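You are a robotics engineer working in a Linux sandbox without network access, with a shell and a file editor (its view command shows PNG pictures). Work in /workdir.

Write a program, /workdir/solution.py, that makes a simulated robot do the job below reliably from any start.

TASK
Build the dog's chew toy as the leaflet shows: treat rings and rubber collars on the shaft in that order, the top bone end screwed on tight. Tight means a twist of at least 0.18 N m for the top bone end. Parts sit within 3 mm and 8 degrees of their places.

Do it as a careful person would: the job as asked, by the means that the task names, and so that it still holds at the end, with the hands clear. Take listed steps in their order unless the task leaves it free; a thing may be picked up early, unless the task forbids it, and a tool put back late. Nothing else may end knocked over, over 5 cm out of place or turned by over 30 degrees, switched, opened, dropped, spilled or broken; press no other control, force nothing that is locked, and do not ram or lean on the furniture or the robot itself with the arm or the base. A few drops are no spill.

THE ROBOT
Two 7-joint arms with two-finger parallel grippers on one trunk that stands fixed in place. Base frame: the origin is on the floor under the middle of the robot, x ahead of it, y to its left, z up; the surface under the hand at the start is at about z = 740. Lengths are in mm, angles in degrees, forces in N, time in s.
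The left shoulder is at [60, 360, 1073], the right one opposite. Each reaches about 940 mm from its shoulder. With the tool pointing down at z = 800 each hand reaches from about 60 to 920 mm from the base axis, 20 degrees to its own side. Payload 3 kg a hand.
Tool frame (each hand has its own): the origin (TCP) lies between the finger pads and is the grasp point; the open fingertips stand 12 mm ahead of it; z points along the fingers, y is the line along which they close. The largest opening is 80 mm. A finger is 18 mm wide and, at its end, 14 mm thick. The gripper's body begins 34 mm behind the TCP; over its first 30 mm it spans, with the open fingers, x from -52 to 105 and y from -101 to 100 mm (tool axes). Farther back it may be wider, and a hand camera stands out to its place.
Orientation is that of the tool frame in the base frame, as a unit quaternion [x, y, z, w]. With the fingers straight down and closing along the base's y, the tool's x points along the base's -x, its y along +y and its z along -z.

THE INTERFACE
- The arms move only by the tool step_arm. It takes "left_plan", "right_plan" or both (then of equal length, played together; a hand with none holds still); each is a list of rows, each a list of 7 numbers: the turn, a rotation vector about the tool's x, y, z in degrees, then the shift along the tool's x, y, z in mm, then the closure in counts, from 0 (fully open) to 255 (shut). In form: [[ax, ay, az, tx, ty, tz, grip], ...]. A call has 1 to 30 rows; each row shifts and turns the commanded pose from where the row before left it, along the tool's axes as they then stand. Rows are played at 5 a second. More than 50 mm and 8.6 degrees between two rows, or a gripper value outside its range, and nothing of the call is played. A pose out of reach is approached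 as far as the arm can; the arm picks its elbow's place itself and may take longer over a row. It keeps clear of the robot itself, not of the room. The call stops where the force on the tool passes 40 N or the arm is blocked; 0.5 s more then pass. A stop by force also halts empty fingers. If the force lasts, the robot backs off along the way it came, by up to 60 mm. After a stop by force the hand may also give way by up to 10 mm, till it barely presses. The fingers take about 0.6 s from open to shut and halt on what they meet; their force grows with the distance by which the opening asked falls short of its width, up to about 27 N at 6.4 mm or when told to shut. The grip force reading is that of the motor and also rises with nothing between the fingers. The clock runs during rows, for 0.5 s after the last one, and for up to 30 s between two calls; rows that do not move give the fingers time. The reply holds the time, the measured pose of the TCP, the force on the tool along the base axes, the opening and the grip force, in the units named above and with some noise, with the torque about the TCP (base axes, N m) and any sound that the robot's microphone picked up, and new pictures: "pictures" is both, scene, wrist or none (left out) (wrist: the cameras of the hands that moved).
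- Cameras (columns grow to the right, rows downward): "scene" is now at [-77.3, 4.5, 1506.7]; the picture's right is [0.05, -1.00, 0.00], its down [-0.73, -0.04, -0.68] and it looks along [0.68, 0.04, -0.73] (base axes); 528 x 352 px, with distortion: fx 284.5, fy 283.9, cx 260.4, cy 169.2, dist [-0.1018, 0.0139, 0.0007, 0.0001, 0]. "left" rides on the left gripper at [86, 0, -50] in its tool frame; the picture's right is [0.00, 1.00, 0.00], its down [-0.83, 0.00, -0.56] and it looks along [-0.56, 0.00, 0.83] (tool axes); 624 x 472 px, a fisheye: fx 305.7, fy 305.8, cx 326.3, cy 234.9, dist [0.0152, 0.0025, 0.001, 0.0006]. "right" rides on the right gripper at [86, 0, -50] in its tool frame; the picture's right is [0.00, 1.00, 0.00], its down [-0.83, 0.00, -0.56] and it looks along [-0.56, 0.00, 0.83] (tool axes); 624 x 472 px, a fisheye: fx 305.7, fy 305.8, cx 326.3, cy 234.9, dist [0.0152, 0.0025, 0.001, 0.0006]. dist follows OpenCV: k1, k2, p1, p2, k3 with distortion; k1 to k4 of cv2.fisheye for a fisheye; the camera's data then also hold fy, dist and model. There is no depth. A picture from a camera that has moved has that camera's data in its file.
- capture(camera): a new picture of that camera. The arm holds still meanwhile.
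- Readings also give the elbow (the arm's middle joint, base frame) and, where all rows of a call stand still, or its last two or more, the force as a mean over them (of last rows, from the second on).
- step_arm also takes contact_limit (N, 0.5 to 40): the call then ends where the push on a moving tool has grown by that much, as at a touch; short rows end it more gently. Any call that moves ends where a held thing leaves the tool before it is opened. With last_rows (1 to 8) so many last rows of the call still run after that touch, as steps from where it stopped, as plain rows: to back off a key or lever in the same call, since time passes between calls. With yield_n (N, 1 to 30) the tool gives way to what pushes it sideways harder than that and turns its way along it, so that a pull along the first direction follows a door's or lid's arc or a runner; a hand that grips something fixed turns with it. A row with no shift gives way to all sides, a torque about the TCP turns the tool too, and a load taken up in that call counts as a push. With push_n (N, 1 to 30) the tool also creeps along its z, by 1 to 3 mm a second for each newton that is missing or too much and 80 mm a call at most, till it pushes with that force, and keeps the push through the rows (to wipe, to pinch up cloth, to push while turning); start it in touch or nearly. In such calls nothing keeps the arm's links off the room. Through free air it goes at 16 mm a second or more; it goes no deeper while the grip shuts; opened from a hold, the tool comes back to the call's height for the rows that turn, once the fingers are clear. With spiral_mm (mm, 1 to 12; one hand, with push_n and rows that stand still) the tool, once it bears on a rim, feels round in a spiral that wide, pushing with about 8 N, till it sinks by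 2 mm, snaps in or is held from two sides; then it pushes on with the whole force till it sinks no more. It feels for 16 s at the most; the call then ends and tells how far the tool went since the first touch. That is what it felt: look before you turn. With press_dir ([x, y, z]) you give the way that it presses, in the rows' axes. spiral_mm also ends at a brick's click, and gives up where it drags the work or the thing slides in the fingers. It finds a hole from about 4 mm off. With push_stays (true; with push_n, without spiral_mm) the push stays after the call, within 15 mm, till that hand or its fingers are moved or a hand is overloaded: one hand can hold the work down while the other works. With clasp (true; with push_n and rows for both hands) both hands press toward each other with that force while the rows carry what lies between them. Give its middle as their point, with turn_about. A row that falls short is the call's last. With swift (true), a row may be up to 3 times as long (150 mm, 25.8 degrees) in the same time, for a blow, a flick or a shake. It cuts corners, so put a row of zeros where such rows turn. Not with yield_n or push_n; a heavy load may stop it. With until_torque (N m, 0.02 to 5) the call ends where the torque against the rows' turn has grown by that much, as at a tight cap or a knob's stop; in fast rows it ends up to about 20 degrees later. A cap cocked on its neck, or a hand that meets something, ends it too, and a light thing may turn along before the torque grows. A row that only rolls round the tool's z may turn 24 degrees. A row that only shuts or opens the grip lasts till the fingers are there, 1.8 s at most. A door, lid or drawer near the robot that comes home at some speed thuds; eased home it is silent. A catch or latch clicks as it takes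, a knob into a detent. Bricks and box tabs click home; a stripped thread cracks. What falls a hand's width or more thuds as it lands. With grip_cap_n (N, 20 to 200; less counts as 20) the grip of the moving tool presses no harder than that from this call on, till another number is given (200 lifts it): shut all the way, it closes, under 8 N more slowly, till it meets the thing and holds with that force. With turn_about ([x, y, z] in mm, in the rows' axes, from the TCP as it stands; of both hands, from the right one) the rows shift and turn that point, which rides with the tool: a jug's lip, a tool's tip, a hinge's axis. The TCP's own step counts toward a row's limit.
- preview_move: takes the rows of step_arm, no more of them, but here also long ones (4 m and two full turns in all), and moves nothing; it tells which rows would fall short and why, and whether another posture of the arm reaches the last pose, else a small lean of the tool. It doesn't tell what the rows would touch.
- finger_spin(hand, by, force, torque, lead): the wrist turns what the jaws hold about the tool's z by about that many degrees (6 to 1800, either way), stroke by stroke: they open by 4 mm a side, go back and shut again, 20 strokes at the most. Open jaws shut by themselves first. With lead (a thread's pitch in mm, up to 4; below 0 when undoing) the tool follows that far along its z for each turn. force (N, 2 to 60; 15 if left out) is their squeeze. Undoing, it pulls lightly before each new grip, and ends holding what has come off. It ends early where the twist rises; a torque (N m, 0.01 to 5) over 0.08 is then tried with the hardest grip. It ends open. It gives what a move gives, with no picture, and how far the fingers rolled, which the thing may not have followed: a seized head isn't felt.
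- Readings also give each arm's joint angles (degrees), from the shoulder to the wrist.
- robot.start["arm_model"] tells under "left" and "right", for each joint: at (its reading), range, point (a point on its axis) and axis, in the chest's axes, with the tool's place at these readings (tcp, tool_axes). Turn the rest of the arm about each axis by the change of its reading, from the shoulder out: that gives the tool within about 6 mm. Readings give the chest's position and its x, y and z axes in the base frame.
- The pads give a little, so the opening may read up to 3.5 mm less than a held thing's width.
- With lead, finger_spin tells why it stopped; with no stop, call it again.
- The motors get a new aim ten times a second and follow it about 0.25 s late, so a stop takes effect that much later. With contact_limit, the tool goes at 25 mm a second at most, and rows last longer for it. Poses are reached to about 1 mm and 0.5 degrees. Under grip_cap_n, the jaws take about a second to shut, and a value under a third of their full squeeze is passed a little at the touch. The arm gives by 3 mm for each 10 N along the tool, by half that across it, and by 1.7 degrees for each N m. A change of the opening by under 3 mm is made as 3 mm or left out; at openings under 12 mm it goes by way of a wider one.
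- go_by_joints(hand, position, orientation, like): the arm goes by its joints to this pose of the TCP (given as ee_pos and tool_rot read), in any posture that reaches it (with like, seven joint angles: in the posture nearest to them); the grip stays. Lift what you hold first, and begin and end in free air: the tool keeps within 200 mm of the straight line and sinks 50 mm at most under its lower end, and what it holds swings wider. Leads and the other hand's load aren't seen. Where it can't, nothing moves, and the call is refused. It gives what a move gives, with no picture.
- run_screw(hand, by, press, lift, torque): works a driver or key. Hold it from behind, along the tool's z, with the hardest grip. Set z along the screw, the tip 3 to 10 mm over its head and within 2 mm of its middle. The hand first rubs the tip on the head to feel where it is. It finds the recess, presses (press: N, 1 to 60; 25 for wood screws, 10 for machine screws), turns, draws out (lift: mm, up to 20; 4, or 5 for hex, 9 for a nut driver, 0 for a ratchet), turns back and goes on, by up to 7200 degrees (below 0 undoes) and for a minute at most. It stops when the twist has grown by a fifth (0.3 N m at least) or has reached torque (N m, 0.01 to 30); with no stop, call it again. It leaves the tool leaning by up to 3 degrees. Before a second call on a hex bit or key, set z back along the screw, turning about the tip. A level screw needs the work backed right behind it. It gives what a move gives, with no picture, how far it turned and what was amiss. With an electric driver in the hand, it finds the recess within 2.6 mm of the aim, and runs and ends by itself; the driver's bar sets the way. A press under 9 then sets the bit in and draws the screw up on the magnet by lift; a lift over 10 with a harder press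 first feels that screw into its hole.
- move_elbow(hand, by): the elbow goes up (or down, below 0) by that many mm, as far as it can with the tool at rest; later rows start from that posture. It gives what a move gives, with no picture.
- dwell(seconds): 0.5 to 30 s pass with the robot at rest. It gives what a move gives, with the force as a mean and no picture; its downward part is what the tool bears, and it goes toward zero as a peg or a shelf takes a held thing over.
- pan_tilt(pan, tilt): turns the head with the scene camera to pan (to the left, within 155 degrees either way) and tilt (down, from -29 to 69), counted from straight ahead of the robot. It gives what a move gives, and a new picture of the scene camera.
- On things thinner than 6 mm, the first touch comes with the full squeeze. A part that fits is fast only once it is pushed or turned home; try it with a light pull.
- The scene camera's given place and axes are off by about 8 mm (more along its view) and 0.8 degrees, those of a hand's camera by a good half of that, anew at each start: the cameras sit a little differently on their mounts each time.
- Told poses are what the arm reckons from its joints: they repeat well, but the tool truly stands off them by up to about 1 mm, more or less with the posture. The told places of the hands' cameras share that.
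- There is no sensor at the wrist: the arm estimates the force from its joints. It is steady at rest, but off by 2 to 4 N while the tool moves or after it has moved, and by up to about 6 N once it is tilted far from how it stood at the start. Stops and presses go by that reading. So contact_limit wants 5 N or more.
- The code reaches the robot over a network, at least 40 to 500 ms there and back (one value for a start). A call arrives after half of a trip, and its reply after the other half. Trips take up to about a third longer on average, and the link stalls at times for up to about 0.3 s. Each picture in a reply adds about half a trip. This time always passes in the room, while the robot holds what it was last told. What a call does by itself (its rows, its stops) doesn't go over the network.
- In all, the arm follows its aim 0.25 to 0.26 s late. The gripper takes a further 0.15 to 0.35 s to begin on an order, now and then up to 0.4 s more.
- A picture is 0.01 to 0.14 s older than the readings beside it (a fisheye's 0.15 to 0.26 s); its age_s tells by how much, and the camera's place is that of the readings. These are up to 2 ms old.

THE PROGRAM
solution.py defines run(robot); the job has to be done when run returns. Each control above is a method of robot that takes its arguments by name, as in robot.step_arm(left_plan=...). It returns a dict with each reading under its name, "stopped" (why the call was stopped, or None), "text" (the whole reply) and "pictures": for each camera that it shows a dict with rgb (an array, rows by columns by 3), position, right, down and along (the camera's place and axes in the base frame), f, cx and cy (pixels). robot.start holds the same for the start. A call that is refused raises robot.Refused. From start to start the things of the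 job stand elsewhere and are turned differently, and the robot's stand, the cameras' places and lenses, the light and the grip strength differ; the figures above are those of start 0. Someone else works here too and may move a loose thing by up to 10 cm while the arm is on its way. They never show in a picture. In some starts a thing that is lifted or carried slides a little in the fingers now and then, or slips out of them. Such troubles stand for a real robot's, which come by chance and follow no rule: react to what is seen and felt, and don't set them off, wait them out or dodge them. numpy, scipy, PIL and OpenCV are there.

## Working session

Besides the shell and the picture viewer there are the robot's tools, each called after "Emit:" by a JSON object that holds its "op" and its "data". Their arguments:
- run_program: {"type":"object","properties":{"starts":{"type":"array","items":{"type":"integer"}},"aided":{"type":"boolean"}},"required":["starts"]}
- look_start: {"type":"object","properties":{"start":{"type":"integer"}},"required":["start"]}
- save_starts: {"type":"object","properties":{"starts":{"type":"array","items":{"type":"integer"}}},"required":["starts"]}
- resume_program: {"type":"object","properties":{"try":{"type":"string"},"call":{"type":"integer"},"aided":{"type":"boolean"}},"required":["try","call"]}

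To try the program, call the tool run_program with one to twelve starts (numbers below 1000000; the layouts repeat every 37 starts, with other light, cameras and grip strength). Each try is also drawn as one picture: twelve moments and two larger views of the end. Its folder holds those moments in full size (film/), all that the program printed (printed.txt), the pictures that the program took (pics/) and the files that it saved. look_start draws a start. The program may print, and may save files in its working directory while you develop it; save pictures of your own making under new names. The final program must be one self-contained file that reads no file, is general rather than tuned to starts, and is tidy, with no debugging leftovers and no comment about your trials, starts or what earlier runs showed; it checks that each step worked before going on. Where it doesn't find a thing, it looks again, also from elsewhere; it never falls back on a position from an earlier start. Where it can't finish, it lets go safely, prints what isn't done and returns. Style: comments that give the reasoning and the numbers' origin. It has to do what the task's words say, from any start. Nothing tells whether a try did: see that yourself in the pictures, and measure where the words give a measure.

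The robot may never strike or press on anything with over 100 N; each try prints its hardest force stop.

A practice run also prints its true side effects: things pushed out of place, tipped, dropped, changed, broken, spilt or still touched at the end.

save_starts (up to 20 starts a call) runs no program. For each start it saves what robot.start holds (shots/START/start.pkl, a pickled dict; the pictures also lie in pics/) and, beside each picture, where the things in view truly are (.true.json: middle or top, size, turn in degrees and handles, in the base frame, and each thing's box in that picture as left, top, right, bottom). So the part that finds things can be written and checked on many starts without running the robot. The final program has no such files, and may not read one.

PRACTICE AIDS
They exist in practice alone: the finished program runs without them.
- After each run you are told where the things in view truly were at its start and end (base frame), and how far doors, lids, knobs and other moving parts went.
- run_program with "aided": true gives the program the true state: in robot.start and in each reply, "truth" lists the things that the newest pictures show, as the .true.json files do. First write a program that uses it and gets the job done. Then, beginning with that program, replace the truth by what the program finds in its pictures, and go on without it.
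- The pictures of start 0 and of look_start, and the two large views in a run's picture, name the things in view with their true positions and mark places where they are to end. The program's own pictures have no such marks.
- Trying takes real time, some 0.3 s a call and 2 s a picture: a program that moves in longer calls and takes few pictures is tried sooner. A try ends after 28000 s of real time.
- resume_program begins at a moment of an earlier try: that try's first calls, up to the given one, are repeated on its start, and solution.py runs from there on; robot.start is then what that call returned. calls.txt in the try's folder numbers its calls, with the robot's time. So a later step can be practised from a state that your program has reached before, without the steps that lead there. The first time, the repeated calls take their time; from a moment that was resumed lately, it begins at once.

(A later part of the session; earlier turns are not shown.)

```bash
cd /workdir; cat src/d_arm.py src/e_plan.py
```

```text
# ---------------------------------------------------------------- the arms

TRAVEL = BOARD + TIP + 60       # at this height a hand and its load pass over the toy


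class Setback(Exception):
    """A step went wrong in a way that a new look and another go may mend."""


class Askew(Setback):
    """The load has slid in the hand and has to be taken anew; all else is as it was."""


class Link:
    """The robot and its latest readings."""

    def __init__(self, robot):
        self.robot, self.readings = robot, robot.start

    def step(self, **arguments):
        self.readings = self.robot.step_arm(**arguments)
        return self.readings["stopped"]


class Arm:
    def __init__(self, link, name):
        self.link, self.name = link, name
        self.side = 1 if name == "left" else -1
        model = link.readings["arm_model"][name]
        self.shoulder = np.add(link.readings["chest position"], model["point"][0])
        self.mount = Mount(self.pose.into(link.readings["pictures"][name]["position"]))
        self.home = tool_pose([420, 500 * self.side, 1030], 0)      # out of the other arm's way
        self.opening = self.gap
        self.load = None        # the thing in the hand
        self.hold = None        # and its pose in the tool frame
        self.hold_known = True  # false once it has slid too far to be made out
        self.refused = set()    # grips, with their things, that the joints turned out not to allow

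    def reading(self, name):
        return self.link.readings[f"{self.name}_{name}"]

    @property
    def pose(self):
        return Pose(np.array(self.reading("ee_pos")), Rotation.from_quat(self.reading("tool_rot")).as_matrix())

    @property
    def gap(self):
        return self.reading("finger_gap")

    def look(self):
        picture = self.link.robot.capture(camera=self.name)["pictures"][self.name]
        return View(picture, self.pose, self.gap, self.mount)

    # The arm's build, from arm_model: the last joint sits 207 mm behind the TCP and 88 mm beside
    # the wrist, and the wrist gets 719 mm from the shoulder.

    def wrist(self, tool):
        joint = tool.out([0, 0, -207])
        inward = tool.into(self.shoulder) * [1, 1, 0]
        return joint + 88 * tool.rot @ unit(inward)

    def stretch(self, tool):
        return np.linalg.norm(self.wrist(tool) - self.shoulder)

    def reaches(self, tool):
        return self.stretch(tool) < 709 and abs(self.winding(tool)) < 150

    def bearing(self, point):
        return np.degrees(np.arctan2(point[1] - self.shoulder[1], point[0] - self.shoulder[0]))

    def winding(self, tool):
        """The hand's yaw from the middle of the last joint's range, which runs 164 degrees each way."""
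        return wrap(tool.yaw - self.bearing(tool.pos) + 45 * self.side)

    def wound(self, tool, least):
        """The pose as it is or half a turn on, so that its winding is within 180 degrees over least."""
        return tool if 0 <= self.winding(tool) - least < 180 else tool.turned(180 * UP, tool.pos)

    def path(self, start, goal, step):
        """Poses along a straight line; the hand turns the way round that its last joint allows."""
        spin = (self.winding(goal) - self.winding(start)) + (self.bearing(goal.pos) - self.bearing(start.pos))
        rest = turn_of(start.rot.T @ turn(-spin * UP) @ goal.rot)
        count = int(max(np.linalg.norm(goal.pos - start.pos) / step,
                        (abs(spin) + np.linalg.norm(rest)) / (step / 5))) + 1
        return [Pose(start.pos + t * (goal.pos - start.pos), turn(t * spin * UP) @ start.rot @ turn(t * rest))
                for t in np.arange(1, count + 1) / count]

    def rows(self, poses):
        grip = float(np.clip(255 * (1 - self.opening / 80), 0, 255))
        steps = [a.inverse() @ b for a, b in zip([self.pose, *poses], poses)]
        return [[*turn_of(s.rot).tolist(), *s.pos.tolist(), grip] for s in steps]

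    def play(self, poses, **options):
        """Runs through the poses and lets the arm settle. Returns why it was stopped, or None."""
        rows = self.rows([*poses, poses[-1]])
        for k in range(0, len(rows), 30):
            stopped = self.link.step(**{f"{self.name}_plan": rows[k:k + 30]}, **options)
            if self.load and not self.holds():
                name, self.load = self.load.kind.name, None
                raise Setback(f"the {name} is no longer between the fingers")
            if stopped:
                return stopped
        return None

    def holds(self):
        """Empty jaws either shut or, at a collar's opening, read no force; a collar gives 2 N or more."""
        width = self.load.kind.width
        return 0.5 * width < self.gap < width + 8 and self.reading("grip_force") > 1

    def feel_to(self, goal, step=4, limit=6):
        """A slow move that ends at a touch. Returns whether it did."""
        return bool(self.play(self.path(self.pose, goal, step), contact_limit=limit))

    def go(self, goal, tolerance=2.5, step=40):
        """Rows count from the commanded pose, which the arm may miss, so the rest is made up."""
        for _ in range(4):
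            stopped = self.play(self.path(self.pose, goal, step))
            if stopped:
                raise Setback(f"the {self.name} arm was stopped: {stopped}")
            miss = goal.inverse() @ self.pose
            if np.linalg.norm(miss.pos) < tolerance and np.linalg.norm(turn_of(miss.rot)) < 1:
                return
        if np.linalg.norm(miss.pos) > tolerance + 3:
            raise Setback(f"the {self.name} arm falls short of its goal")

    def waypoints(self, goal):
        """Straight up, across over everything, straight down. A leaning hand that spins at arm's
        length would swing its wrist out of reach, so it then spins nearer to the shoulder."""
        up = [self.pose.at_height(TRAVEL)] if self.pose.pos[2] < TRAVEL - 4 else []
        across = [goal.at_height(TRAVEL)] if goal.pos[2] < TRAVEL else []
        ends = [*up, self.pose][0], [*across, goal][0]
        detour = []
        if max(self.stretch(pose) for pose in self.path(*ends, 100)) > max(709, *map(self.stretch, ends)) + 3:
            for pose in ends:
                outward = (pose.pos - self.shoulder) * [1, 1, 0]
                detour.append(pose.shifted(min(0, 620 - np.linalg.norm(outward)) * unit(outward)))
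        return [*up, *detour, *across, goal]

    def travel(self, goal):
        for pose in self.waypoints(goal):
            self.go(pose, step=25 if self.load else 40)

    def can_travel(self, goal):
        stops = [self.pose, *self.waypoints(goal)]
        poses = [pose for a, b in zip(stops, stops[1:]) for pose in self.path(a, b, 200)]
        reply = self.link.robot.preview_move(**{f"{self.name}_plan": self.rows(poses)})
        return f"{self.name} hand would fall short" not in reply

    def park(self):
        if np.linalg.norm(self.pose.pos - self.home.pos) > 20:
            self.travel(self.home)

    def sink_to(self, goal):
        """Comes down on a pose exactly. The joints stick at small steps from rest, but keep one
        offset while they move one way, so the last millimetres go in stages that each correct it."""
        for above in (9, 6, 3, 0):
            stage = goal.shifted(above * UP)
            if self.play(self.path(self.pose, stage, 15)) or above < 9 and self.pose.pos[2] > stage.pos[2] + 2.5:
                raise Setback(f"something is in the way of the {self.name} hand")

    def set_fingers(self, opening):
        """The jaws may overshoot on rubber, which stops the call; the same order then settles them."""
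        self.opening = opening
        for _ in range(3):
            if not self.link.step(**{f"{self.name}_plan": self.rows([self.pose] * 5)}):
                return

    def grasp(self, kind):
        """After a long run the jaws may come to rest deep in rubber, so they close on it from near by."""
        for _ in range(3):
            if kind.squeeze:
                self.set_fingers(kind.width + 3)
            self.set_fingers(kind.squeeze)
            if self.gap > kind.squeeze - 0.5 and self.reading("grip_force") > 1:
                return

    def release(self):
        width, self.load = self.load.kind.width, None
        self.set_fingers(width + 16)

    def pinch_lobe(self, tool):
        """Comes in along the fingers and shuts them on a lobe of a bone end that the other hand holds."""
        self.go(tool @ upright([0, 0, -40]))
        self.feel_to(tool, step=5, limit=7)
        self.set_fingers(0)
        if abs(self.gap - 39) > 4:
            raise Setback("the fingers missed the bone end's lobe")

    def withdraw(self):
        """Lets go of what the other hand holds too, and draws back along the fingers."""
        self.load = None
        self.set_fingers(max(self.gap + 14, 62))
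        self.go(self.pose @ upright([0, 0, -70]), step=20)

    @property
    def carried(self):
        """The load's pose."""
        return self.pose @ self.hold

    @property
    def square(self):
        """Whether the load sits so that the hand, fingers down, can put it on the shaft."""
        return self.hold_known and self.hold.tilt < 8 and abs(self.hold.pos[0]) < 8

    def placing(self, pos, yaw_by=0.0):
        """The tool pose that has the load's underside level and at pos."""
        load = self.carried
        level = np.cross(load.rot[:, 2], UP)
        level *= load.tilt / max(np.linalg.norm(level), 1e-9)
        return self.pose.turned(level, load.pos).turned(yaw_by * UP, load.pos).shifted(pos - load.pos)

    def twist(self, degrees, **options):
        """Turns the hand clockwise, seen from above, about the load's axis."""
        start, axis = self.pose, self.carried.pos
        count = int(degrees / 8) + 1
        stopped = self.play([start.turned(-degrees * k / count * UP, axis) for k in range(1, count + 1)], **options)
        if stopped:
            raise Setback(f"the {self.name} hand was stopped in turning: {stopped}")

    def set_down(self, z):
        """Levels the load, lowers it till it is borne, with its underside at about z, and lets go."""
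        if self.carried.tilt > 3:
            self.go(self.placing(self.carried.pos), step=10)
        thing, tool = self.load, self.pose.shifted((z - self.carried.pos[2]) * UP)
        if self.pose.pos[2] < tool.pos[2] + 6 or not self.feel_to(tool.shifted(4 * UP)):
            self.feel_to(tool.shifted(-1.5 * UP), step=1.2, limit=5)
        thing.pose = upright([*self.carried.pos[:2], z], self.carried.yaw)
        self.release()
        self.go(self.pose.shifted(45 * UP), step=20)


# ---------------------------------------------------------------- planning

@cache
def hand_points(gap):
    """Points all over the hand's surface, closer together than the shaft is thick."""
    points = []
    for low, high in hand_boxes(gap):
        box = grid(*(np.linspace(a, b, int((b - a) / 9) + 2) for a, b in zip(low, high)))
        points.append(box[(np.isclose(box, low) | np.isclose(box, high)).any(axis=1)])
    return np.concatenate(points)


def clearance(arm, tool, gap, things, board):
    """The room left round the hand, the wrist and the forearm.

    Hands come straight down, so where the lowest pose is clear the way to it is clear too.
    """
    hand = tool.out(hand_points(gap))
    if (hand[:, 2] < np.where(margin_on(board, hand) > -3, BOARD, TABLE) + 0.5).any():
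        return 0.0
    wrist = arm.wrist(tool)
    forearm = unit(arm.shoulder - wrist)
    across = unit(np.cross(tool.rot[:, 2], forearm))
    balls = np.array([*(tool.out([0, 0, -z]) for z in (145, 175, 210, 245)),
                      *(wrist + a * forearm + b * across for a in (0, 50, 100, 160) for b in (-70, 0, 70))])
    points = np.r_[hand, balls]
    radii = np.r_[np.zeros(len(hand)), np.full(len(balls), 50.0)]
    # The leaflet and its twin stand 20 mm or more behind the board and lean back by 22 degrees.
    wall = BOARD_SIZE[0] / 2 + 20 + np.minimum(0.4 * (points[:, 2] - TABLE), 70)
    least = (wall - board.into(points)[:, 0] - radii).min()
    for thing in things:
        top = thing.pose.pos[2] + thing.height
        near = (points[:, 2] - radii < top + 30) & (np.hypot(*(points - thing.pose.pos)[:, :2].T) - radii < 80)
        if near.any():
            room = (distance_to(thing.kind.solids, thing.pose.into(points[near])) - radii[near]).min()
            least = min(least, room - 5 * (top > BOARD + 30))       # a touch would topple the toy
    return least


@dataclass(frozen=True, eq=False)
class Grip:
    pose: Pose          # of the tool, in the thing's frame
    gap: float          # on the way in; 0 for shut fingertips pressed on top of the thing
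    cost: float         # 0 for a square grip, along the thing's axis


@cache
def grips(key):
    """Ways to take hold of a kind. Leaning ones reach farther and get past the shaft."""
    kind, found = KINDS[key], []
    gap = kind.width + 14
    # The fingertips, 12 mm ahead of the TCP, stay 1.5 mm over whatever is under the gripped piece.
    floor, height, yaws, rolls = 0, 13.5, range(0, 360, 10), (0,)
    if key == "top":        # across the waist, and high enough to clear the collar under it later
        height, yaws, rolls = 18.5, (0, 180), (0, -5, 5, -10, 10)
    if key == "shaft":      # by its thread, which stands out even from the full stack
        floor = TIP - 11
    for lean in (0, 10, 16, 22, 28, 33, -10, -18, -26, -34):
        for roll in rolls:
            tilt = tool_pose([0, 0, 0], 0, lean) @ Pose(np.zeros(3), turn([roll, 0, 0]))
            tips = hand_points(gap)[hand_points(gap)[:, 2] > 0]
            z = max(height, floor + 1.5 - tilt.out(tips)[:, 2].min())
            cost = 30 * bool(lean or roll) + abs(lean) + 10 * (lean < 0)
            found += [Grip(upright(z * UP, yaw) @ tilt, gap, cost) for yaw in yaws]
    for lean in (60, 90, -60, -90) if kind.circles else ():      # for a disc that stands on edge
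        found += [Grip(tool_pose(kind.solids[0][3] / 2 * UP, yaw, lean), gap, 50) for yaw in yaws]
    for lean in (0, 10, 16, 22, 28) if key != "shaft" else ():
        tilt = tool_pose([0, 0, 0], 0, lean)
        press = tilt.shifted(-tilt.out([9 * bool(lean), 0, 12]))
        found += [Grip(upright(kind.solids[0][3] * UP, yaw) @ press, 0, 55 + lean) for yaw in range(0, 360, 20)]
    return found


def best_grip(arm, thing, others, board, limit=150, presses=False):
    """The cheapest clear grip within the arm's reach and under the limit, as (cost, grip), or None."""
    options = []
    for grip in grips(thing.key):
        if grip.cost < limit and (grip.gap or presses and thing.flat) and (thing, grip) not in arm.refused:
            tool = thing.pose @ grip.pose
            if tool.tilt < 36 and arm.reaches(tool):
                slope = np.degrees(np.arcsin(abs(tool.rot[2, 1])))       # of the line along which the jaws close
                options.append((grip.cost + 3 * slope + 0.03 * abs(wrap(tool.yaw - arm.bearing(tool.pos))), grip, tool))
    best = None
    for cost, grip, tool in sorted(options, key=lambda option: option[0]):
        if cost >= limit:
            break
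        room = clearance(arm, tool, grip.gap, others, board)
        cost += 1.5 * max(0, 12 - room) + 10 * max(0, 5 - room)
        if room > 2 and cost < limit:
            limit, best = cost, (cost, grip)
    return best


def easy_to_take(thing, takers, others, board):
    """Whether a taker can grip the thing squarely, even if it ends up a little farther off."""
    return any(best_grip(arm, Thing(thing.key, thing.pose.shifted(12 * unit(thing.pose.pos - arm.shoulder) * [1, 1, 0])),
                         others, board, limit=8) for arm in takers)


def free_spots(arm, thing, grip, takers, others, board):
    """Poses on the board, best first, in which the arm can set a thing down for a taker."""
    spots = board.out(grid(range(-115, 100, 20), range(-270, 271, 20)))

    def cost(spot):
        crowding = sum(max(0, (150 if t.key == "shaft" else 90) - np.hypot(*(t.pose.pos - spot)[:2])) for t in others)
        return 6 * crowding + np.linalg.norm(spot - thing.pose.pos)

    leaning_back = grip.pose.rot[2, 0] > 0.05
    for spot in sorted(spots, key=cost):
        if any(distance_to(t.kind.solids, t.pose.into(spot + 8 * UP)) < (60 if thing.key == "top" else 40) for t in others):
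            continue
        for aside in (0, 30, -30, 60, -60, 90, -90):
            placed = Thing(thing.key, upright(spot, arm.bearing(spot) + aside + 180 * leaning_back - grip.pose.yaw))
            tool = placed.pose @ grip.pose
            if arm.reaches(tool.shifted(10 * unit(spot - arm.shoulder))) and clearance(arm, tool, grip.gap, others, board) > 10:
                if easy_to_take(placed, takers, others, board):
                    yield placed.pose
                break


def slides(arm, thing, grip, others, board):
    """The thing at each place, nearest first, to which the arm can slide it in a straight line."""
    rim, ways = thing.rim(8), circle(16)
    side = 1 if thing.pose.pos[2] > BOARD - 6 else -1       # of the board's rim, which it has to keep off
    least = min(40, side * margin_on(board, thing.pose.pos))
    for distance in range(15, 181, 15):
        still_open = []
        for way in ways:
            moved = Thing(thing.key, thing.pose.shifted(distance * way))
            tool = moved.pose @ grip.pose
            if (arm.reaches(tool) and side * margin_on(board, moved.pose.pos) > least
                    and all(distance_to(t.kind.solids, t.pose.into(rim + distance * way)).min() > 6 for t in others)
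                    and clearance(arm, tool, grip.gap, others, board) > 2):
                still_open.append(way)
                yield moved
        ways = still_open


def drag_goal(arm, thing, grip, arms, others, board):
    """The nearest place to drag a thing to from which it can be gripped, squarely if possible,
    even if it ends up 10 mm off."""
    places = list(slides(arm, thing, grip, others, board))
    for limit in (8, 55):
        for moved in places:
            if all(any(best_grip(a, Thing(thing.key, moved.pose.shifted(off)), others, board, limit) for a in arms)
                   for off in 10 * circle(4)):
                return moved
    return None


def station(arm, shaft, board):
    """The hand's pose over the shaft, or None if out of reach. The camera should see both lobes
    of the bone end, and the dark board behind the tip."""
    options = []
    for aside in range(-90, 91, 10):
        yaw = arm.bearing(shaft.pose.pos) + aside
        behind = upright(shaft.pose.pos, yaw).out([125, 0, 0])
        cost = (0.1 * abs(aside) + 10 * np.cos(np.radians(yaw - shaft.pose.yaw)) ** 2
                + 0.5 * np.clip(20 - margin_on(board, behind), 0, 60))
        options.append((cost, yaw))
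    for _, yaw in sorted(options):
        low = tool_pose(shaft.pose.out((TIP - 30) * UP), yaw)
        if arm.reaches(low) and arm.reaches(low.shifted(155 * UP)) and clearance(arm, low, 66, [], board) > 3:
            return low.shifted(90 * UP)
    return None
```

```bash
cd /workdir; sed -n 1,330p src/f_job.py
```

```text
# ---------------------------------------------------------------- the job

EASY = 72               # a grip that costs more is cramped enough to move the toy out of its way
NUDGES = (0, 0, 1.3, -1.3, 2.4, -2.4)   # further goes at the tip, along the line of sight, where aim is worst
STARTING_ANGLE = 27.0   # the top is tight this far past four turns, so the two ends then line up
# Twists as read. The reading is off by up to 0.2 N m, so the least leaves the 0.18 that is asked for.
TWIST_AIM, TWIST_LEAST = 0.7, 0.42
TURN_LEAST = 7.0        # once home, the top resists with 0.03 N m or more for each further degree
HOVER = 15.0            # the toy is carried this high: clear of the board even if it slides a little
PATIENCE = 8            # setbacks in a row after which the job is given up


class Job:
    def __init__(self, robot):
        self.link = Link(robot)
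        self.arms = [Arm(self.link, name) for name in ("right", "left")]
        self.board = self.shaft = None
        self.place = None       # where the shaft stood at first
        self.loose = []
        self.count = 0          # rings and collars on their seats
        self.top = None         # the top bone end, once it is on the shaft
        self.snug = None        # its angle to the lower end when it came home
        self.twist = None       # the twist with which it was then tightened
        self.done = False

    @property
    def stack(self):
        return stack_on(self.shaft, self.count)

    def other(self, arm):
        return self.arms[arm is self.arms[0]]

    def besides(self, thing, shaft=None):
        """Everything on the table but this thing."""
        shaft = shaft or self.shaft
        toy = [shaft, *stack_on(shaft, self.count)] if thing.key != "shaft" else []
        return [t for t in self.loose if t is not thing] + toy

    def takers(self, shaft=None):
        """The arms that can work over the shaft."""
        return [arm for arm in self.arms if station(arm, shaft or self.shaft, self.board)]

    def bring(self, arm, pose):
        self.other(arm).park()
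        arm.travel(pose)

    # ------------------------------------------------------------ looking

    def survey(self, attempt):
        """Pictures of the board from three sides with each hand; later attempts stand elsewhere."""
        views = []
        dx, dy, dz = ((0, 0, 0), (-70, 60, 60), (30, -50, 30))[attempt]
        for arm in self.arms:
            for x, y, yaw, lean in ((690, 110, 60, 0), (680, 270, -90, 0), (600, 200, 0, 8)):
                self.bring(arm, tool_pose([x + dx, (y + dy) * arm.side, 1005 + dz], yaw * arm.side, lean))
                views.append(arm.look())
        return views

    def locate(self, views):
        """Finds the shaft, what is on it, and the parts still lying about. True if that is all."""
        shaft = find_shaft(self.count, views, self.board, self.shaft)
        if not shaft:
            return False
        self.shaft, self.loose = shaft, []
        held = [arm.load.key for arm in self.arms if arm.load]
        part = find_on_shaft(shaft, self.count, views)
        while self.count < len(ORDER) and part and is_seated(part, shaft, self.count):
            self.count += 1
            part = find_on_shaft(shaft, self.count, views)
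        if self.count == len(ORDER):
            self.top = part
            if not (part and is_seated(part, shaft, self.count)):
                self.snug = self.twist = None
        elif part:
            self.loose.append(part)
        wanted = [*ORDER, "top"][self.count + bool(part):]
        plans = plan_views(views, BOARD + 12)
        complete = True
        for key in dict.fromkeys(wanted):
            number = wanted.count(key) - held.count(key)
            found = find_loose(key, number, views, plans, self.board, [shaft, *self.stack, *self.loose])
            self.loose += found
            complete &= len(found) == number
        return complete

    def look_around(self, first):
        last = self.shaft
        for attempt in range(first, first + 3):
            views = self.survey(attempt % 3)
            if self.board is None:
                self.calibrate(views)
            if self.board is not None and self.locate(views):
                return
        if self.shaft is last:
            fallen = self.top and find_fallen(views, self.board)
            if fallen:
                self.raise_toy(fallen)
            raise Setback("the shaft is not to be seen standing on its board")

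    def calibrate(self, views):
        """Corrects the cameras' mounts so that all pictures agree on where the parts lie."""
        board = find_board(views)
        if board is None:
            return
        mounts = [arm.mount for arm in self.arms]
        align_cameras(views, mounts)
        self.board = find_board(views) or board
        self.locate(views)
        things = [t for t in (self.shaft, *self.loose) if t and t.flat]
        if things:
            fit(things, views, LYING, self.loose, (4, 3, 2.5, 2.5, 2.5), mounts)

    def confirm(self, thing, view, others, slack=None):
        """Corrects a thing's pose from close by. Returns how far its rim was off."""
        slack = slack or (LYING if thing.flat else TILTED / 3)
        seen = search(thing.key, spun(thing.key, thing.pose), around(16), [view], slack, others)
        if not is_there(seen, [view], others):
            raise Setback(f"the {thing.kind.name} is not where it was")
        off = np.linalg.norm(seen.rim(0) - thing.rim(0), axis=1).max()
        thing.pose = seen.pose
        return off

    def confirm_hold(self, arm, view):
        """Corrects the load's pose in the hand. It may have slid along the fingers, and also have
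        swung between them; one picture tells that less exactly, so it counts only where it is clear."""
        key, tool = arm.load.key, view.tool
        others = self.stack if arm.load is self.shaft else []
        yaws = [0] if arm.load.kind.circles else [0, 5, -5, 10, -10]     # the play of a waist between the fingers
        slid = search(key, [arm.carried @ upright([0, 0, 0], yaw) for yaw in yaws],
                      grid(zs=range(-3, 16)) @ tool.rot.T, [view], [0.7] * 3 + [2] * 3, others)
        swings = [arm.carried.turned(angle * tool.rot[:, 1], tool.pos) for angle in sorted(range(-48, 49, 6), key=abs)]
        swung = search(key, swings, grid(range(-16, 17, 2), zs=range(-6, 17, 2)) @ tool.rot.T, [view], [3] * 3 + [6] * 3, others)
        seen = swung if swung.quality > slid.quality + 0.08 else slid
        arm.hold_known = seen.quality > 0.42
        if arm.hold_known:
            arm.hold = tool.inverse() @ seen.pose
        arm.load.pose = arm.carried

    def check_hold(self, arm, view):
        self.confirm_hold(arm, view)
        if not arm.square:
            raise Askew(f"the {arm.load.kind.name} has slid in the hand")

    # ------------------------------------------------------------ picking up and setting down

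    def choose(self, thing, shaft, limit=150):
        """The cheapest way to get at a thing with the shaft standing so, as (cost, arm, grip), or None."""
        takers, options = self.takers(shaft), []
        for arm in self.arms if takers else ():
            found = best_grip(arm, thing, self.besides(thing, shaft), self.board, limit, presses=True)
            if found:
                cost, grip = found
                handover = arm not in takers and not grip.cost
                options.append((cost + 30 * handover + 0.002 * abs(thing.pose.pos[1] - arm.shoulder[1]), arm, grip))
        return min(options, key=lambda option: option[0], default=None)

    def approach(self, arm, thing, grip):
        """Goes over a thing and has two close looks at it, as someone may be moving it. False if
        the grip has to be chosen anew."""
        self.other(arm).park()
        if not arm.can_travel(thing.pose @ grip.pose):
            arm.refused.add((thing, grip))
            return False
        arm.opening = grip.gap or 50
        others = self.besides(thing) + self.stack
        for move, above in ((arm.travel, 70), (arm.go, 30)):
            move((thing.pose @ grip.pose).shifted(above * UP))
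            if self.confirm(thing, arm.look(), others) > 5:
                return False
        return True

    def take(self, arm, thing, grip):
        tool = thing.pose @ grip.pose
        if arm.feel_to(tool.shifted(10 * UP), limit=7):
            raise Setback(f"the fingers met something on the way down to the {thing.kind.name}")
        arm.sink_to(tool)
        arm.grasp(thing.kind)
        # The jaws bring the thing to their middle, and turn a bone end square to them.
        hold = arm.pose.inverse() @ thing.pose
        middle = hold.out((thing.height - 5) * UP)
        if thing.key == "top":
            hold = hold.turned(-wrap(hold.yaw, 180) * UP, middle)
        arm.load, arm.hold, arm.hold_known = thing, hold.shifted([0, -middle[1], 0]), True
        if not arm.holds() or arm.gap > thing.kind.width + 3:
            arm.release()
            raise Setback(f"the fingers missed the {thing.kind.name}")
        self.loose = [t for t in self.loose if t is not thing]

    def set_aside(self, arm):
        """Lays the load on the board, where an arm that reaches the shaft can take it squarely."""
        thing = arm.load
        lean = np.degrees(np.arctan2(*-arm.hold.rot[::2, 2]))
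        if abs(lean) > 35:      # no hand leans so far near the board; let go aslant, it falls flat
            arm.hold = tool_pose(17 * UP, 0, np.clip(lean, -28, 28)).inverse()
        grip = Grip(arm.hold.inverse(), thing.kind.width + 16, 0)
        self.other(arm).park()
        for spot in islice(free_spots(arm, thing, grip, self.takers() or self.arms, self.besides(thing), self.board), 20):
            if arm.can_travel(spot @ grip.pose):
                arm.travel((spot @ grip.pose).shifted(35 * UP))
                arm.set_down(BOARD)
                thing.flat = True
                self.loose.append(thing)
                return
        raise Setback(f"there is no room to set the {thing.kind.name} down")

    def drag(self, arm, thing, grip):
        """Draws a part that no grip gets at over the board: rubber pads hold better than slate."""
        goal = drag_goal(arm, thing, grip, self.arms, self.besides(thing), self.board)
        if goal is None:
            arm.refused.add((thing, grip))
            return
        tool = thing.pose @ grip.pose
        arm.set_fingers(0)
        arm.go(tool.shifted(8 * UP))
        arm.feel_to(tool.shifted(-2 * UP), step=1.2, limit=5)
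        start = arm.pose
        arm.play(arm.path(start, start.shifted(goal.pose.pos - thing.pose.pos), 6), push_n=5,
                 press_dir=(-UP @ start.rot).tolist())
        thing.pose = thing.pose.shifted((arm.pose.pos - start.pos) * [1, 1, 0])
        arm.go(arm.pose.shifted(45 * UP))

    def tip_over(self, thing):
        """Lays a part that stands on its narrow side flat, with a push at its upper edge."""
        middle = thing.pose.out(thing.height / 2 * UP)
        edge = thing.rim(0, thing.height)[:, 2].max()
        for arm, way in product(self.arms, (1, -1)):
            over = tool_pose([*middle[:2], edge + 4], arm.bearing(middle))      # fingertips 8 mm under the edge
            start, end = (over.shifted(d * way * thing.pose.rot[:, 2] * [1, 1, 0]) for d in (-38, 5))
            if all(arm.reaches(p) and clearance(arm, p, 0, self.besides(thing), self.board) > 3 for p in (start, end)):
                arm.set_fingers(0)
                self.bring(arm, start)
                arm.feel_to(end)
                return

    def carry_toy(self, arm, goal):
        """Moves the toy slowly and low over the board, so that it stays upright if it slips."""
        lift = (HOVER + SEAT * (arm.load is self.top)) * UP
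        arm.go(arm.placing(arm.carried.at_height(BOARD).pos + lift), tolerance=1.5, step=10)
        arm.go(arm.placing(goal.pos + lift, goal.yaw - self.shaft.pose.yaw), tolerance=1.5, step=10)
        self.shaft.pose = goal

    def stand_toy(self, arm, z):
        """Sets the toy down upright, however it hangs by now, with the held piece's underside at z."""
        self.confirm_hold(arm, arm.look())
        arm.set_down(z)

    def move_toy(self, thing, cost):
        """Takes the shaft by its tip to where it is not in the way of a thing that now costs this
        much to get at. False if that is no help."""
        others = [t for t in self.loose if t is not thing]
        unhindered = [best_grip(arm, thing, others, self.board, presses=True) for arm in self.arms]
        limit = max(min((found[0] for found in unhindered if found), default=cost) + 8, 45)
        if limit > cost - 8:
            return False
        for arm in sorted(self.arms, key=lambda arm: abs(arm.shoulder[1] - self.shaft.pose.pos[1])):
            found = best_grip(arm, self.shaft, self.loose, self.board)
            goal = found and next((moved for moved in slides(arm, self.shaft, found[1], self.loose, self.board)
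                                   if self.choose(thing, moved, limit)), None)
            if goal and self.approach(arm, self.shaft, found[1]):
                self.take(arm, self.shaft, found[1])
                self.carry_toy(arm, goal.pose.at_height(BOARD))
                self.stand_toy(arm, BOARD)
                return True
        return False

    def fetch(self, key):
        """Returns an arm that reaches the shaft and holds such a part squarely. A part that has to
        be taken at a lean, or by the other arm, is first put where that can be done."""
        for _ in range(12):
            for arm in self.arms:
                if arm.load:
                    if arm.load.key == key and arm.square and arm in self.takers():
                        return arm
                    self.set_aside(arm)
            things = [t for t in self.loose if t.key == key]
            if not things:
                raise Setback(f"no {KINDS[key].name} is to be seen")
            # Of two alike, the one nearer the shaft goes first: the stack will grow beside it.
            thing = min(things, key=lambda t: np.hypot(*(t.pose.pos - self.shaft.pose.pos)[:2]))
            cost, arm, grip = self.choose(thing, self.shaft) or (np.inf, None, None)
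            if cost > EASY and self.move_toy(thing, cost):
                continue
            if not arm:
                if thing.pose.tilt > 50:
                    self.tip_over(thing)
                break
            if self.approach(arm, thing, grip):
                (self.take if grip.gap else self.drag)(arm, thing, grip)
        raise Setback(f"no hand gets at the {KINDS[key].name}")

    # ------------------------------------------------------------ rings and collars

    def over_shaft(self, arm):
        over = station(arm, self.shaft, self.board)
        if over is None:
            raise Setback("the shaft is out of reach")
        return over

    def aim(self, arm, over, nudge):
        """Looks at the load and the shaft in one picture, so that the camera's errors cancel.
        Returns the point on the tip to aim for."""
        self.bring(arm, over)
        view = arm.look()
        self.check_hold(arm, view)
        self.confirm(self.shaft, view, [*self.stack, arm.load])
        return self.shaft.pose.out(TIP * UP) + nudge * over.rot[:, 0]

    def thread(self, arm):
        """Puts the ring or collar in the hand on the shaft."""
        name = arm.load.kind.name
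        for nudge in NUDGES:
            over = self.over_shaft(arm)
            tip = self.aim(arm, over, nudge)
            arm.sink_to(arm.placing(tip + 4 * UP))
            if not arm.feel_to(arm.placing(tip - 5 * UP), step=1.5, limit=5):
                break
        else:
            raise Setback(f"the {name} does not go over the tip")
        # Down to its seat, or till the palm, 34 mm behind the TCP, is 5 mm from the tip.
        grown = stack_on(self.shaft, self.count + 1)
        low = arm.placing(grown[-1].pose.pos + 2 * UP)
        arm.feel_to(low.at_height(max(low.pos[2], tip[2] - 29)), step=3, limit=6)
        arm.release()
        arm.go(arm.pose.at_height(over.pos[2]), step=20)
        view = arm.look()
        self.confirm(self.shaft, view, grown)
        part = find_on_shaft(self.shaft, self.count, [view])
        if not (part and is_seated(part, self.shaft, self.count)):
```

```bash
cd /workdir; sed -n 331,600p src/f_job.py; cat src/z_dbg.py; cat ed.py t7.py exp_mess.py
```

```text
            raise Setback(f"the {name} is not on its seat")
        self.count += 1
        print(f"the {name} is on the shaft")

    # ------------------------------------------------------------ the top bone end

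    @property
    def top_height(self):
        return self.top.pose.pos[2] - self.shaft.pose.pos[2]

    @property
    def top_angle(self):
        return self.top.pose.yaw - self.shaft.pose.yaw

    def turn_over(self, giver):
        """The hands meet level, high over the board, and the other one takes the top by its upper
        lobe from behind. Once that hand points down again, the hole is underneath."""
        taker, top = self.other(giver), giver.load
        self.bring(giver, tool_pose([600, 0, 1020], -90 * giver.side, 90))
        self.check_hold(giver, giver.look())
        tool = tool_pose(top.pose.out([28 * np.sign(top.pose.rot[2, 0]), 0, 7.5]), -90 * taker.side, 90)
        taker.opening = 62
        taker.travel(tool @ upright([0, 0, -90]))
        taker.pinch_lobe(tool)
        taker.load, taker.hold_known = top, True
        taker.hold = taker.pose.inverse() @ top.pose @ Pose(top.height * UP, turn([180, 0, 0]))
        giver.withdraw()

    def start_thread(self, arm, nudge):
        """Sets the top on the tip and turns it as far as the wrist goes."""
        # From 65 mm higher the camera sees the tip past the near lobe.
        over = tool_pose(self.over_shaft(arm).pos + 65 * UP, self.shaft.pose.yaw + STARTING_ANGLE)
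        tip = self.aim(arm, arm.wound(over, -35), nudge)
        yaw_by = wrap(self.shaft.pose.yaw + STARTING_ANGLE - arm.carried.yaw, 180)
        arm.sink_to(arm.placing(tip + 4 * UP, yaw_by))
        arm.feel_to(arm.placing(tip - 4 * UP), step=1.2, limit=5)
        self.top = arm.load
        self.top.pose = arm.carried
        arm.play([arm.pose] * 3, push_n=6)
        arm.twist(arm.winding(arm.pose) + 140, push_n=6)

    def base_under_top(self, view, z):
        """The shaft under the top with its underside at z, however it is turned."""
        guess = Thing("shaft", upright([*self.top.pose.pos[:2], z], self.shaft.pose.yaw))
        return search("shaft", spun("shaft", guess.pose), around(2), [view], LYING / [4, 4, 1, 1, 1, 1],
                      [*stack_on(guess, self.count), self.top])

    def is_fast(self, arm):
        """A light pull on the top: if its thread has taken, the toy comes up and is set down again."""
        rest, floor = arm.carried.pos[2], self.shaft.pose.pos[2]
        arm.go(arm.pose.shifted(HOVER * UP), tolerance=1.5, step=8)
        view = arm.look()
        self.confirm_hold(arm, view)
        standing, hanging = (self.base_under_top(view, z) for z in (floor, floor + arm.carried.pos[2] - rest))
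        if standing.quality > max(hanging.quality, 0.5):
            self.top = None
            return False
        arm.set_down(rest)
        return True

    def see_toy(self, arm):
        """Looks at the top on the shaft from the hand just over it."""
        view = arm.look()
        self.confirm(self.top, view, self.stack, slack=[3, 3, 1, 0.5, 0.5, 8])
        shaft = self.base_under_top(view, self.shaft.pose.pos[2])
        if shaft.quality < 0.5:
            raise Setback("the lower bone end does not stand under the top")
        self.shaft = shaft

    def grip_top(self, arm=None):
        """Takes the top on the shaft by its waist, with the wrist wound back. Returns the arm."""
        arm = arm or next(iter(self.takers()), None)
        if arm is None:
            raise Setback("the toy is out of reach")
        top, grip = self.top, grips("top")[0]
        arm.opening = 60
        for _ in range(3):
            over = arm.wound(upright(top.pose.pos, top.pose.yaw) @ grip.pose, -35).shifted(42 * UP)
            if not self.other(arm).load:
                self.other(arm).park()
            arm.travel(over)
            self.see_toy(arm)
            top.pose = upright(top.pose.pos, over.yaw + wrap(top.pose.yaw - over.yaw, 180))
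            if abs(wrap(top.pose.yaw - over.yaw)) < 12:
                break
        self.take(arm, top, grip)
        return arm

    def screw_on(self):
        """Starts the thread. Then stroke by stroke, pressing lightly, till the top is home and
        takes the shaft along."""
        arm = self.grip_top() if self.top else self.fetch("top")
        if not self.top and shows_hole(Thing("top", arm.carried), arm.look()):
            print("the top lies upside down")
            return self.turn_over(arm)
        nudges = list(NUDGES)
        while not (self.top and self.is_fast(arm)):
            if not nudges:
                raise Setback("the top's thread does not take")
            self.start_thread(arm, nudges.pop(0))
        self.grip_top(arm)
        for _ in range(16):
            # Half a turn of the lower end would not show, so the last strokes are shorter.
            near, yaw = self.top_height < SEAT + 2.5, self.shaft.pose.yaw
            arm.twist(min(130 if near else 180, arm.winding(arm.pose) + 145), push_n=6)
            self.top.pose = arm.carried
            arm.release()
            self.grip_top(arm)
            if abs(wrap(self.shaft.pose.yaw - yaw, 180)) > 15 and self.top_height < SEAT + 2:
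                self.snug = self.top_angle
                return
        raise Setback("the top does not come home")

    def tighten(self):
        """The board's friction holds less than the twist asked for, and no hand fits on the lower
        end while it stands. So the toy is raised, and the other hand pinches a lobe from aside."""
        arm = next((arm for arm in self.arms if arm.load), None) or self.grip_top()
        helper = self.other(arm)
        spot = upright([self.board.pos[0] - 60, 0, BOARD], -90 * helper.side)     # both arms reach it
        hand = tool_pose(spot.pos, arm.pose.yaw + spot.yaw - self.shaft.pose.yaw)
        self.carry_toy(arm, upright(spot.pos, spot.yaw + arm.wound(hand, -60).yaw - hand.yaw))

        # Leaning by 60 degrees the helper's palm clears the rings; its camera then hangs 57 mm low.
        pinch, raised = tool_pose([-28, 0, 13], 0, 60), spot.shifted(61 * UP)
        helper.opening = 62
        helper.travel(raised @ pinch @ upright([0, 0, -70]))
        arm.go(arm.placing(raised.out(SEAT * UP)), step=15)
        views = [helper.look(), arm.look()]
        self.check_hold(arm, views[1])
        if arm.hold.tilt > 4 or self.top_height < SEAT + 61 - 4:
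            raise Askew("the toy has slid in the hand")
        others = [*stack_on(Thing("shaft", raised), self.count), self.top]
        shaft = search("shaft", [raised], around(8, (-3, 0, 3)), views, [5, 5, 3, 2, 2, 8], others)
        if shaft.quality < 0.5:
            raise Setback("the toy does not hang where it should")
        helper.pinch_lobe(shaft.pose @ pinch)

        # The first 20 degrees or so only take up the play in the two grips.
        twists = [0.0, 0.0]
        while len(twists) < 18 and np.mean(twists[-2:]) < TWIST_AIM:
            arm.twist(3)
            twists.append(arm.reading("moment")[2])
        self.twist = np.mean(sorted(twists)[-3:])
        helper.withdraw()
        self.put_back(arm)

    def put_back(self, arm):
        """Stands the toy where the shaft stood at first, and sees that it stays so."""
        arm.go(arm.placing(self.shaft.pose.out((SEAT + HOVER) * UP)), tolerance=1.5, step=15)
        self.other(arm).park()
        hand = tool_pose(self.place.pos, arm.pose.yaw + self.place.yaw - self.shaft.pose.yaw)
        yaw_by = arm.wound(hand, np.clip(arm.winding(arm.pose) - 90, -140, -40)).yaw - hand.yaw
        if arm.reaches(tool_pose(self.place.out((SEAT + 65) * UP), hand.yaw + yaw_by)):
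            self.carry_toy(arm, upright(self.place.pos, self.place.yaw + yaw_by))
        self.stand_toy(arm, BOARD + SEAT)
        self.see_toy(arm)

    def raise_toy(self, fallen):
        """One hand takes the fallen toy by a ring and holds it upright, which leaves that hand's
        camera hanging 54 mm under the toy. So the other hand takes it by its top and stands it down."""
        ring = stack_on(Thing("shaft", fallen), 3)[-1]
        grip = Grip(tool_pose(ring.height / 2 * UP, 0, 90), 76, 0)
        giver = min(self.arms, key=lambda arm: arm.stretch(ring.pose @ grip.pose) + 500 * (not arm.reaches(ring.pose @ grip.pose)))
        giver.opening = grip.gap
        self.bring(giver, (ring.pose @ grip.pose).shifted(45 * UP))
        self.take(giver, ring, grip)
        hanging = upright([self.board.pos[0] - 60, 0, BOARD + 70], -90 * giver.side)
        giver.travel(hanging @ fallen.inverse() @ ring.pose @ grip.pose)
        self.shaft, taker = Thing("shaft", hanging), self.other(giver)
        self.top.pose = hanging @ upright(SEAT * UP, 90)
        self.grip_top(taker)
        self.shaft.pose = self.shaft.pose.at_height(BOARD)
        giver.withdraw()
        self.stand_toy(taker, BOARD + SEAT)

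    def inspect(self):
        """Tight is what both the twist that was felt and the turn that is seen say."""
        turned = wrap(self.snug - self.top_angle - 60, 180) + 60
        print(f"the top has gone {turned:.0f} degrees past snug, under {self.twist:.2f} N m")
        self.done = self.twist > TWIST_LEAST and turned > TURN_LEAST and is_seated(self.top, self.shaft, self.count)
        if not self.done:
            self.twist = None
            if turned > 35:     # it still ran freely
                self.snug = None

    # ------------------------------------------------------------ all of it

    def stand_back(self):
        """After a setback: the pinching hand withdraws, and a hand that has the toy stands it down."""
        for arm in self.arms:
            if arm.pose.tilt > 50 and (not arm.load or self.other(arm).load):
                arm.withdraw()
        for arm in self.arms:
            if arm.load and arm.load is self.shaft:
                self.stand_toy(arm, BOARD)
            elif arm.load and arm.load is self.top:
                self.stand_toy(arm, min(arm.carried.pos[2], self.shaft.pose.pos[2] + SEAT))

    def step(self):
        if self.count < len(ORDER):
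            self.thread(self.fetch(ORDER[self.count]))
        elif self.snug is None:
            self.screw_on()
        elif self.twist is None:
            self.tighten()
        else:
            self.inspect()

    def build(self):
        """Step by step; after a setback everything is looked for anew."""
        setback, misses, farthest = Setback(), 0, 0
        while not self.done and misses < PATIENCE:
            try:
                if setback:
                    self.stand_back()
                    if not isinstance(setback, Askew):
                        self.look_around(misses)
                    self.place = self.place or self.shaft.pose.at_height(BOARD)
                setback = None
                self.step()
            except (Setback, self.link.robot.Refused) as error:
                print(error)
                setback = error
            progress = self.count + (self.snug is not None) + (self.twist is not None)
            misses, farthest = (0, progress) if progress > farthest else (misses + 1, farthest)

    def leave(self):
        """Puts down whatever is still held and takes the hands away."""
        for arm in self.arms:
            for action in (self.stand_back, lambda: arm.load and self.set_aside(arm), arm.park):
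                try:
                    action()
                except (Setback, self.link.robot.Refused) as setback:
                    print(setback)

    def report(self):
        if self.done:
            return "done: the chew toy is built and its top is tight"
        left = [f"put the {KINDS[key].name} on" for key in ORDER[self.count:]]
        left += ["stand the toy upright" if self.twist else "screw the top bone end on tight"]
        return "not done: " + ", ".join(left)


def run(robot):
    job = Job(robot)
    job.build()
    job.leave()
    print(job.report())


# ================================================================ DEV ONLY
import sys as _sys, resource as _res, pickle as _pickle, functools as _ft, time as _time, traceback as _tb
np.set_printoptions(precision=1, suppress=True, linewidth=200)
_NAMES={'bone shaft':'shaft','top bone end':'top','rawhide ring':'rawhide','sweet potato ring':'potato',**{c+' rubber collar':c for c in('blue','green','purple','red')}}
_S={'depth':0,'job':None,'truth':None,'n':0,'calls':0}
_LOG=open('log.txt','w',buffering=1)
def _log(*a):
    j=_S['job']; t=j.link.readings['clock'] if j and hasattr(j,'link') else 0
    print(f"{t:6.1f} c{_S['calls']:<4d}"+'  '*_S['depth'],*a,file=_LOG)
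def _fmt(x):
    if isinstance(x,Arm): return x.name
    if isinstance(x,Thing): return f'{x.key}@{_fmt(x.pose)}'
    if isinstance(x,Pose): return f'{x.pos} y{x.yaw:.1f} t{x.tilt:.1f}'
    if isinstance(x,Grip): return f'grip(c{x.cost} gap{x.gap} {_fmt(x.pose)})'
    if isinstance(x,View): return f'v{x.n}'
    if isinstance(x,(list,tuple)): return '['+', '.join(map(_fmt,x))+']' if len(x)<4 else f'[{len(x)}]'
    if isinstance(x,float): return f'{x:.2f}'
    return str(x)
def _true(thing):
    T=[t for t in _S['truth'] or [] if _NAMES.get(t['name'])==thing.key]
    if not T: return ''
    c=thing.pose.out(thing.height/2*UP); t=min(T,key=lambda t:np.linalg.norm(c-t['centre']))
    return f"err{c-t['centre']}"+(f" yaw{wrap(thing.pose.yaw-t['yaw'],180):.1f}" if thing.key in('top','shaft') else '')+(f" truetilt{t['tilt']}" if t['tilt'] else '')
def _wrap(cls,name,after=None):
    f=getattr(cls,name)
    @_ft.wraps(f)
    def g(self,*a,**k):
        if cls is Job: _S['job']=self
        _log((self.name+'.' if cls is Arm else '')+name,*map(_fmt,a),*(f'{q}={_fmt(v)}' for q,v in k.items()))
        _S['depth']+=1; t0=_time.process_time()
        try:
            r=f(self,*a,**k)
            if r is not None or after: _log('->',_fmt(r) if r is not None else '',after(self,*a) if after else '',f'cpu{_time.process_time()-t0:.0f}' if _time.process_time()-t0>2 else '')
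            return r
        except Setback as e:
            _log('!!',e); raise
        finally: _S['depth']-=1
    setattr(cls,name,g)
def _state(arm): return f"{_fmt(arm.pose)} F{arm.reading('contact_force')} M{arm.reading('moment')} gap{arm.gap} gf{arm.reading('grip_force')} q7 {arm.reading('joint angles')[6]} w{arm.winding(arm.pose):.0f}"
_after={'locate':lambda j,*a:f'count {j.count} '+''.join(f'\n{"":20}{_fmt(t)} q{t.quality:.2f} {_true(t)}' for t in [j.shaft,j.top,*j.loose] if t),
        'calibrate':lambda j,*a:_fmt(j.board)+''.join(f' {m.name} {m.mount.shift} {m.mount.twist.round(2).tolist()} {m.mount.white.round(2).tolist() if m.mount.white is not None else None}' for m in j.arms),
        'confirm':lambda j,t,*a:_fmt(t)+' '+_true(t),
        'confirm_hold':lambda j,arm,*a:_fmt(arm.hold)+' '+_true(arm.load),
        'see_toy':lambda j,*a:_fmt(j.shaft)+' '+_true(j.shaft)+' top '+_fmt(j.top)+' '+_true(j.top)+f' rel {wrap(j.top.pose.yaw-j.shaft.pose.yaw,180):.0f}',
        'take':lambda j,arm,*a:_state(arm)}
for _n,_f in list(vars(Job).items()):
    if callable(_f) and _n not in('__init__','other','besides','takers','bring','choose','build','step','over_shaft','report'): _wrap(Job,_n,_after.get(_n))
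for _n in ('feel_to','sink_to','set_fingers','twist','set_down','pinch_lobe','withdraw'): _wrap(Arm,_n,lambda a,*x:_state(a))
for _n in ('travel',): _wrap(Arm,_n)
_search=search
def search(key,poses,shifts,views,*a,**k):
    t=_search(key,poses,shifts,views,*a,**k)
    if len(views)<3: _log('search',_fmt(t),_fmt(views),round(t.quality,2))
    return t
_View_init=View.__init__
def _vi(self,picture,tool,gap,mount):
    _View_init(self,picture,tool,gap,mount); self.n=_S['n']=_S['n']+1
    cv2.imwrite(f'v{self.n:03d}.png',np.asarray(picture['rgb'])[...,::-1])
    _pickle.dump(dict(pic={k:v for k,v in picture.items() if k!='rgb'},tool=(tool.pos,tool.rot),gap=gap,mount=vars(mount),truth=_S['truth'],arm=_S.get('cam')),open(f'v{self.n:03d}.pkl','wb'))
View.__init__=_vi
class _Robot:
    def __init__(s,r): s._r=r; s.start=r.start; s.Refused=r.Refused; _S['truth']=r.start.get('truth')
    def __getattr__(s,n):
        f=getattr(s._r,n)
        def g(**k):
            r=f(**k); _S['calls']+=1
            if n=='capture': _S['truth']=r.get('truth'); _S['cam']=k['camera']
            if r.get('stopped'): _log('STOP',r['stopped'][:200])
            for l in r['text'].split('\n'):
                if l.startswith(('sound','heard')) or 'thud' in l or 'click' in l or 'crack' in l: _log('TEXT',l[:200])
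            return r
        return g
_run=run
class _Stop(Exception): pass
def run(robot):
    try: _run(_Robot(robot))
    except _Stop: print('dev stop')
    except Exception: _log(_tb.format_exc()); raise
    _log('END cpu',_time.process_time(),'MB',_res.getrusage(0).ru_maxrss//1024)
_STOP_AT=None
if _STOP_AT:
    def _stop(self,*a): raise _Stop()
    setattr(Job,_STOP_AT,_stop)
def sub(f,a,b,n=1):
    s=open(f).read(); assert s.count(a)>=1,(f,a); open(f,'w').write(s.replace(a,b) if n==0 else s.replace(a,b,n))
def between(f,a,b,new):
    s=open(f).read(); i=s.index(a); j=s.index(b,i) if b else len(s); open(f,'w').write(s[:i]+new+s[j:])
def append(f,t): open(f,'a').write(t)
A,B,C,D,P,F,Z=['/workdir/src/'+x for x in('a_head.py','b_vision.py','c_find.py','d_arm.py','e_plan.py','f_job.py','z_dbg.py')]
# offline: all surveys of the given runs through locate
from dev import *
import time,re
def surveys(run):
    P=[(int(f[-7:-4]),pickle.load(open(f,'rb'))) for f in sorted(glob.glob(run+'/v*.pkl'))]
    S=[(n,d['arm']) for n,d in P if min(abs(d['tool'][0][2]-z) for z in(1005,1065,1035))<2.5 and (abs(abs(Pose(*d['tool']).yaw)-60)<2 or abs(abs(Pose(*d['tool']).yaw)-90)<2 or abs(Pose(*d['tool']).tilt-8)<1)]
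    return [[n for n,_ in S[i:i+6]] for i in range(len(S)-5) if [a for _,a in S[i:i+6]]==['right']*3+['left']*3 and S[i+5][0]-S[i][0]==5]
class J(Job):
    def __init__(s): s.arms=[]; s.shaft=s.top=s.snug=s.twist=None; s.count=0; s.loose=[]
def report(run,nums,board,verbose=False):
    V=loadviews(run,nums); T={}
    for v in V:
        for t in v.truth or []:
            if t['name'] in NAMES: T[(t['name'],tuple(np.round(np.array(t['centre'])/30)))]=t
    T=list({(t['name'],tuple(t['centre'])):t for t in T.values()}.values())
    sh=[t for t in T if t['name']=='bone shaft'][-1]
    j=J(); j.board=board
    j.count=min(8,len({(t['name'],round(t['centre'][2]/6)) for t in T if t is not sh and 'bone' not in t['name'] and np.hypot(*np.subtract(t['centre'],sh['centre'])[:2])<5}))
    t0=time.time(); ok=j.locate(V); s=''
    for t in [j.shaft,j.top,*j.loose]:
        if t:
            c=t.pose.out(t.height/2*UP); u=min([u for u in T if NAMES[u['name']]==t.key],key=lambda u:np.linalg.norm(c-u['centre']))
            e=np.linalg.norm(c-u['centre']); y=abs(wrap(t.pose.yaw-u['yaw'],180)) if not t.kind.circles else 0
            if verbose or e>2.2 or y>3 or not(t.flat or t is j.top) or t.quality<0.55 or u['tilt']%180: s+=f" [{t.key} q{t.quality:.2f} e{e:.1f} y{y:.0f} z{t.pose.pos[2]:.0f} t{t.pose.tilt:.0f}/{u['tilt']}]"
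    print(run[5:],nums[0],'count',j.count,ok,len(j.loose),'shaft q%.2f'%(j.shaft.quality if j.shaft else 0),'%.0fs'%(time.time()-t0),s,flush=True)
if __name__=='__main__':
  for run in sys.argv[1:]:
    S=surveys(run); V=loadviews(run,S[0]); board=find_board(V)
    for nums in S[:5]: report(run,nums,board)

_job_run=run
def run(robot):
    # scatter parts by dropping them, then run the job afresh
    r=_Robot(robot); job=Job(r); job.look_around(0)
    rng=np.random.default_rng(int(abs(job.shaft.pose.pos[1])*10)+_SEED)
    for key in _KEYS:
        try:
            arm=job.fetch(key); thing=arm.load; mode=rng.choice(_MODES) if key!='top' else _TOPMODE or rng.choice(['flip','side'])
            near=[t for t in job.loose if t.pose.pos[0]<760 and t.pose.pos[1]*arm.side>-120 and np.hypot(*(t.pose.pos-job.shaft.pose.pos)[:2])>130]
            if mode=='onto' and not near: mode='table'
            free=next(free_spots(arm,thing,Grip(arm.hold.inverse(),60,0),job.arms,job.besides(thing),job.board)).pos
            y=arm.side*rng.uniform(-50,300)
            if mode=='onto': p=near[rng.integers(len(near))].pose.pos+[*rng.normal(0,12,2),75]; lean=0
            if mode=='table': p=job.board.out([-rng.uniform(190,240),y,25]); lean=0
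            if mode=='drop': p=free+rng.uniform(110,190)*UP; lean=rng.uniform(-10,35)
            if mode=='flip': job.turn_over(arm); job.set_aside(job.other(arm)); _log('MESS flip'); continue
            if mode=='side': 
                job.bring(arm,tool_pose([600,100*arm.side,1020],-90*arm.side,90)); q=arm.pose@upright([0,0,0],90*arm.side)
                arm.play([arm.pose@upright([0,0,0],a*arm.side) for a in range(6,91,6)]); arm.play([arm.pose.shifted(-z*UP) for z in range(20,161,20)]); arm.load=None; arm.set_fingers(70)
                arm.play([arm.pose.shifted(z*UP) for z in range(20,161,20)]); arm.play([arm.pose@upright([0,0,0],-a*arm.side) for a in range(6,91,6)]); _log('MESS side'); continue
            tool=tool_pose(p+13*UP,arm.bearing(p),lean)
            if mode=='edge': tool=tool_pose([*(job.board.out([-90,y,0]))[:2],BOARD+125],-90*arm.side,90)
            job.bring(arm,tool); arm.load=None; arm.set_fingers(80); _log('MESS',key,mode,p); arm.go(arm.pose.shifted(60*UP))
        except (Setback,StopIteration) as e:
            _log('MESS fail',e); job.stand_back(); job.look_around(0)
    for a in job.arms: a.park()
    _log('MESS done')
    r.start=dict(robot.start); new=Job(r); new.link.readings=job.link.readings
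    new.build(); new.leave(); print(new.report()); _log('END cpu',_time.process_time())
```

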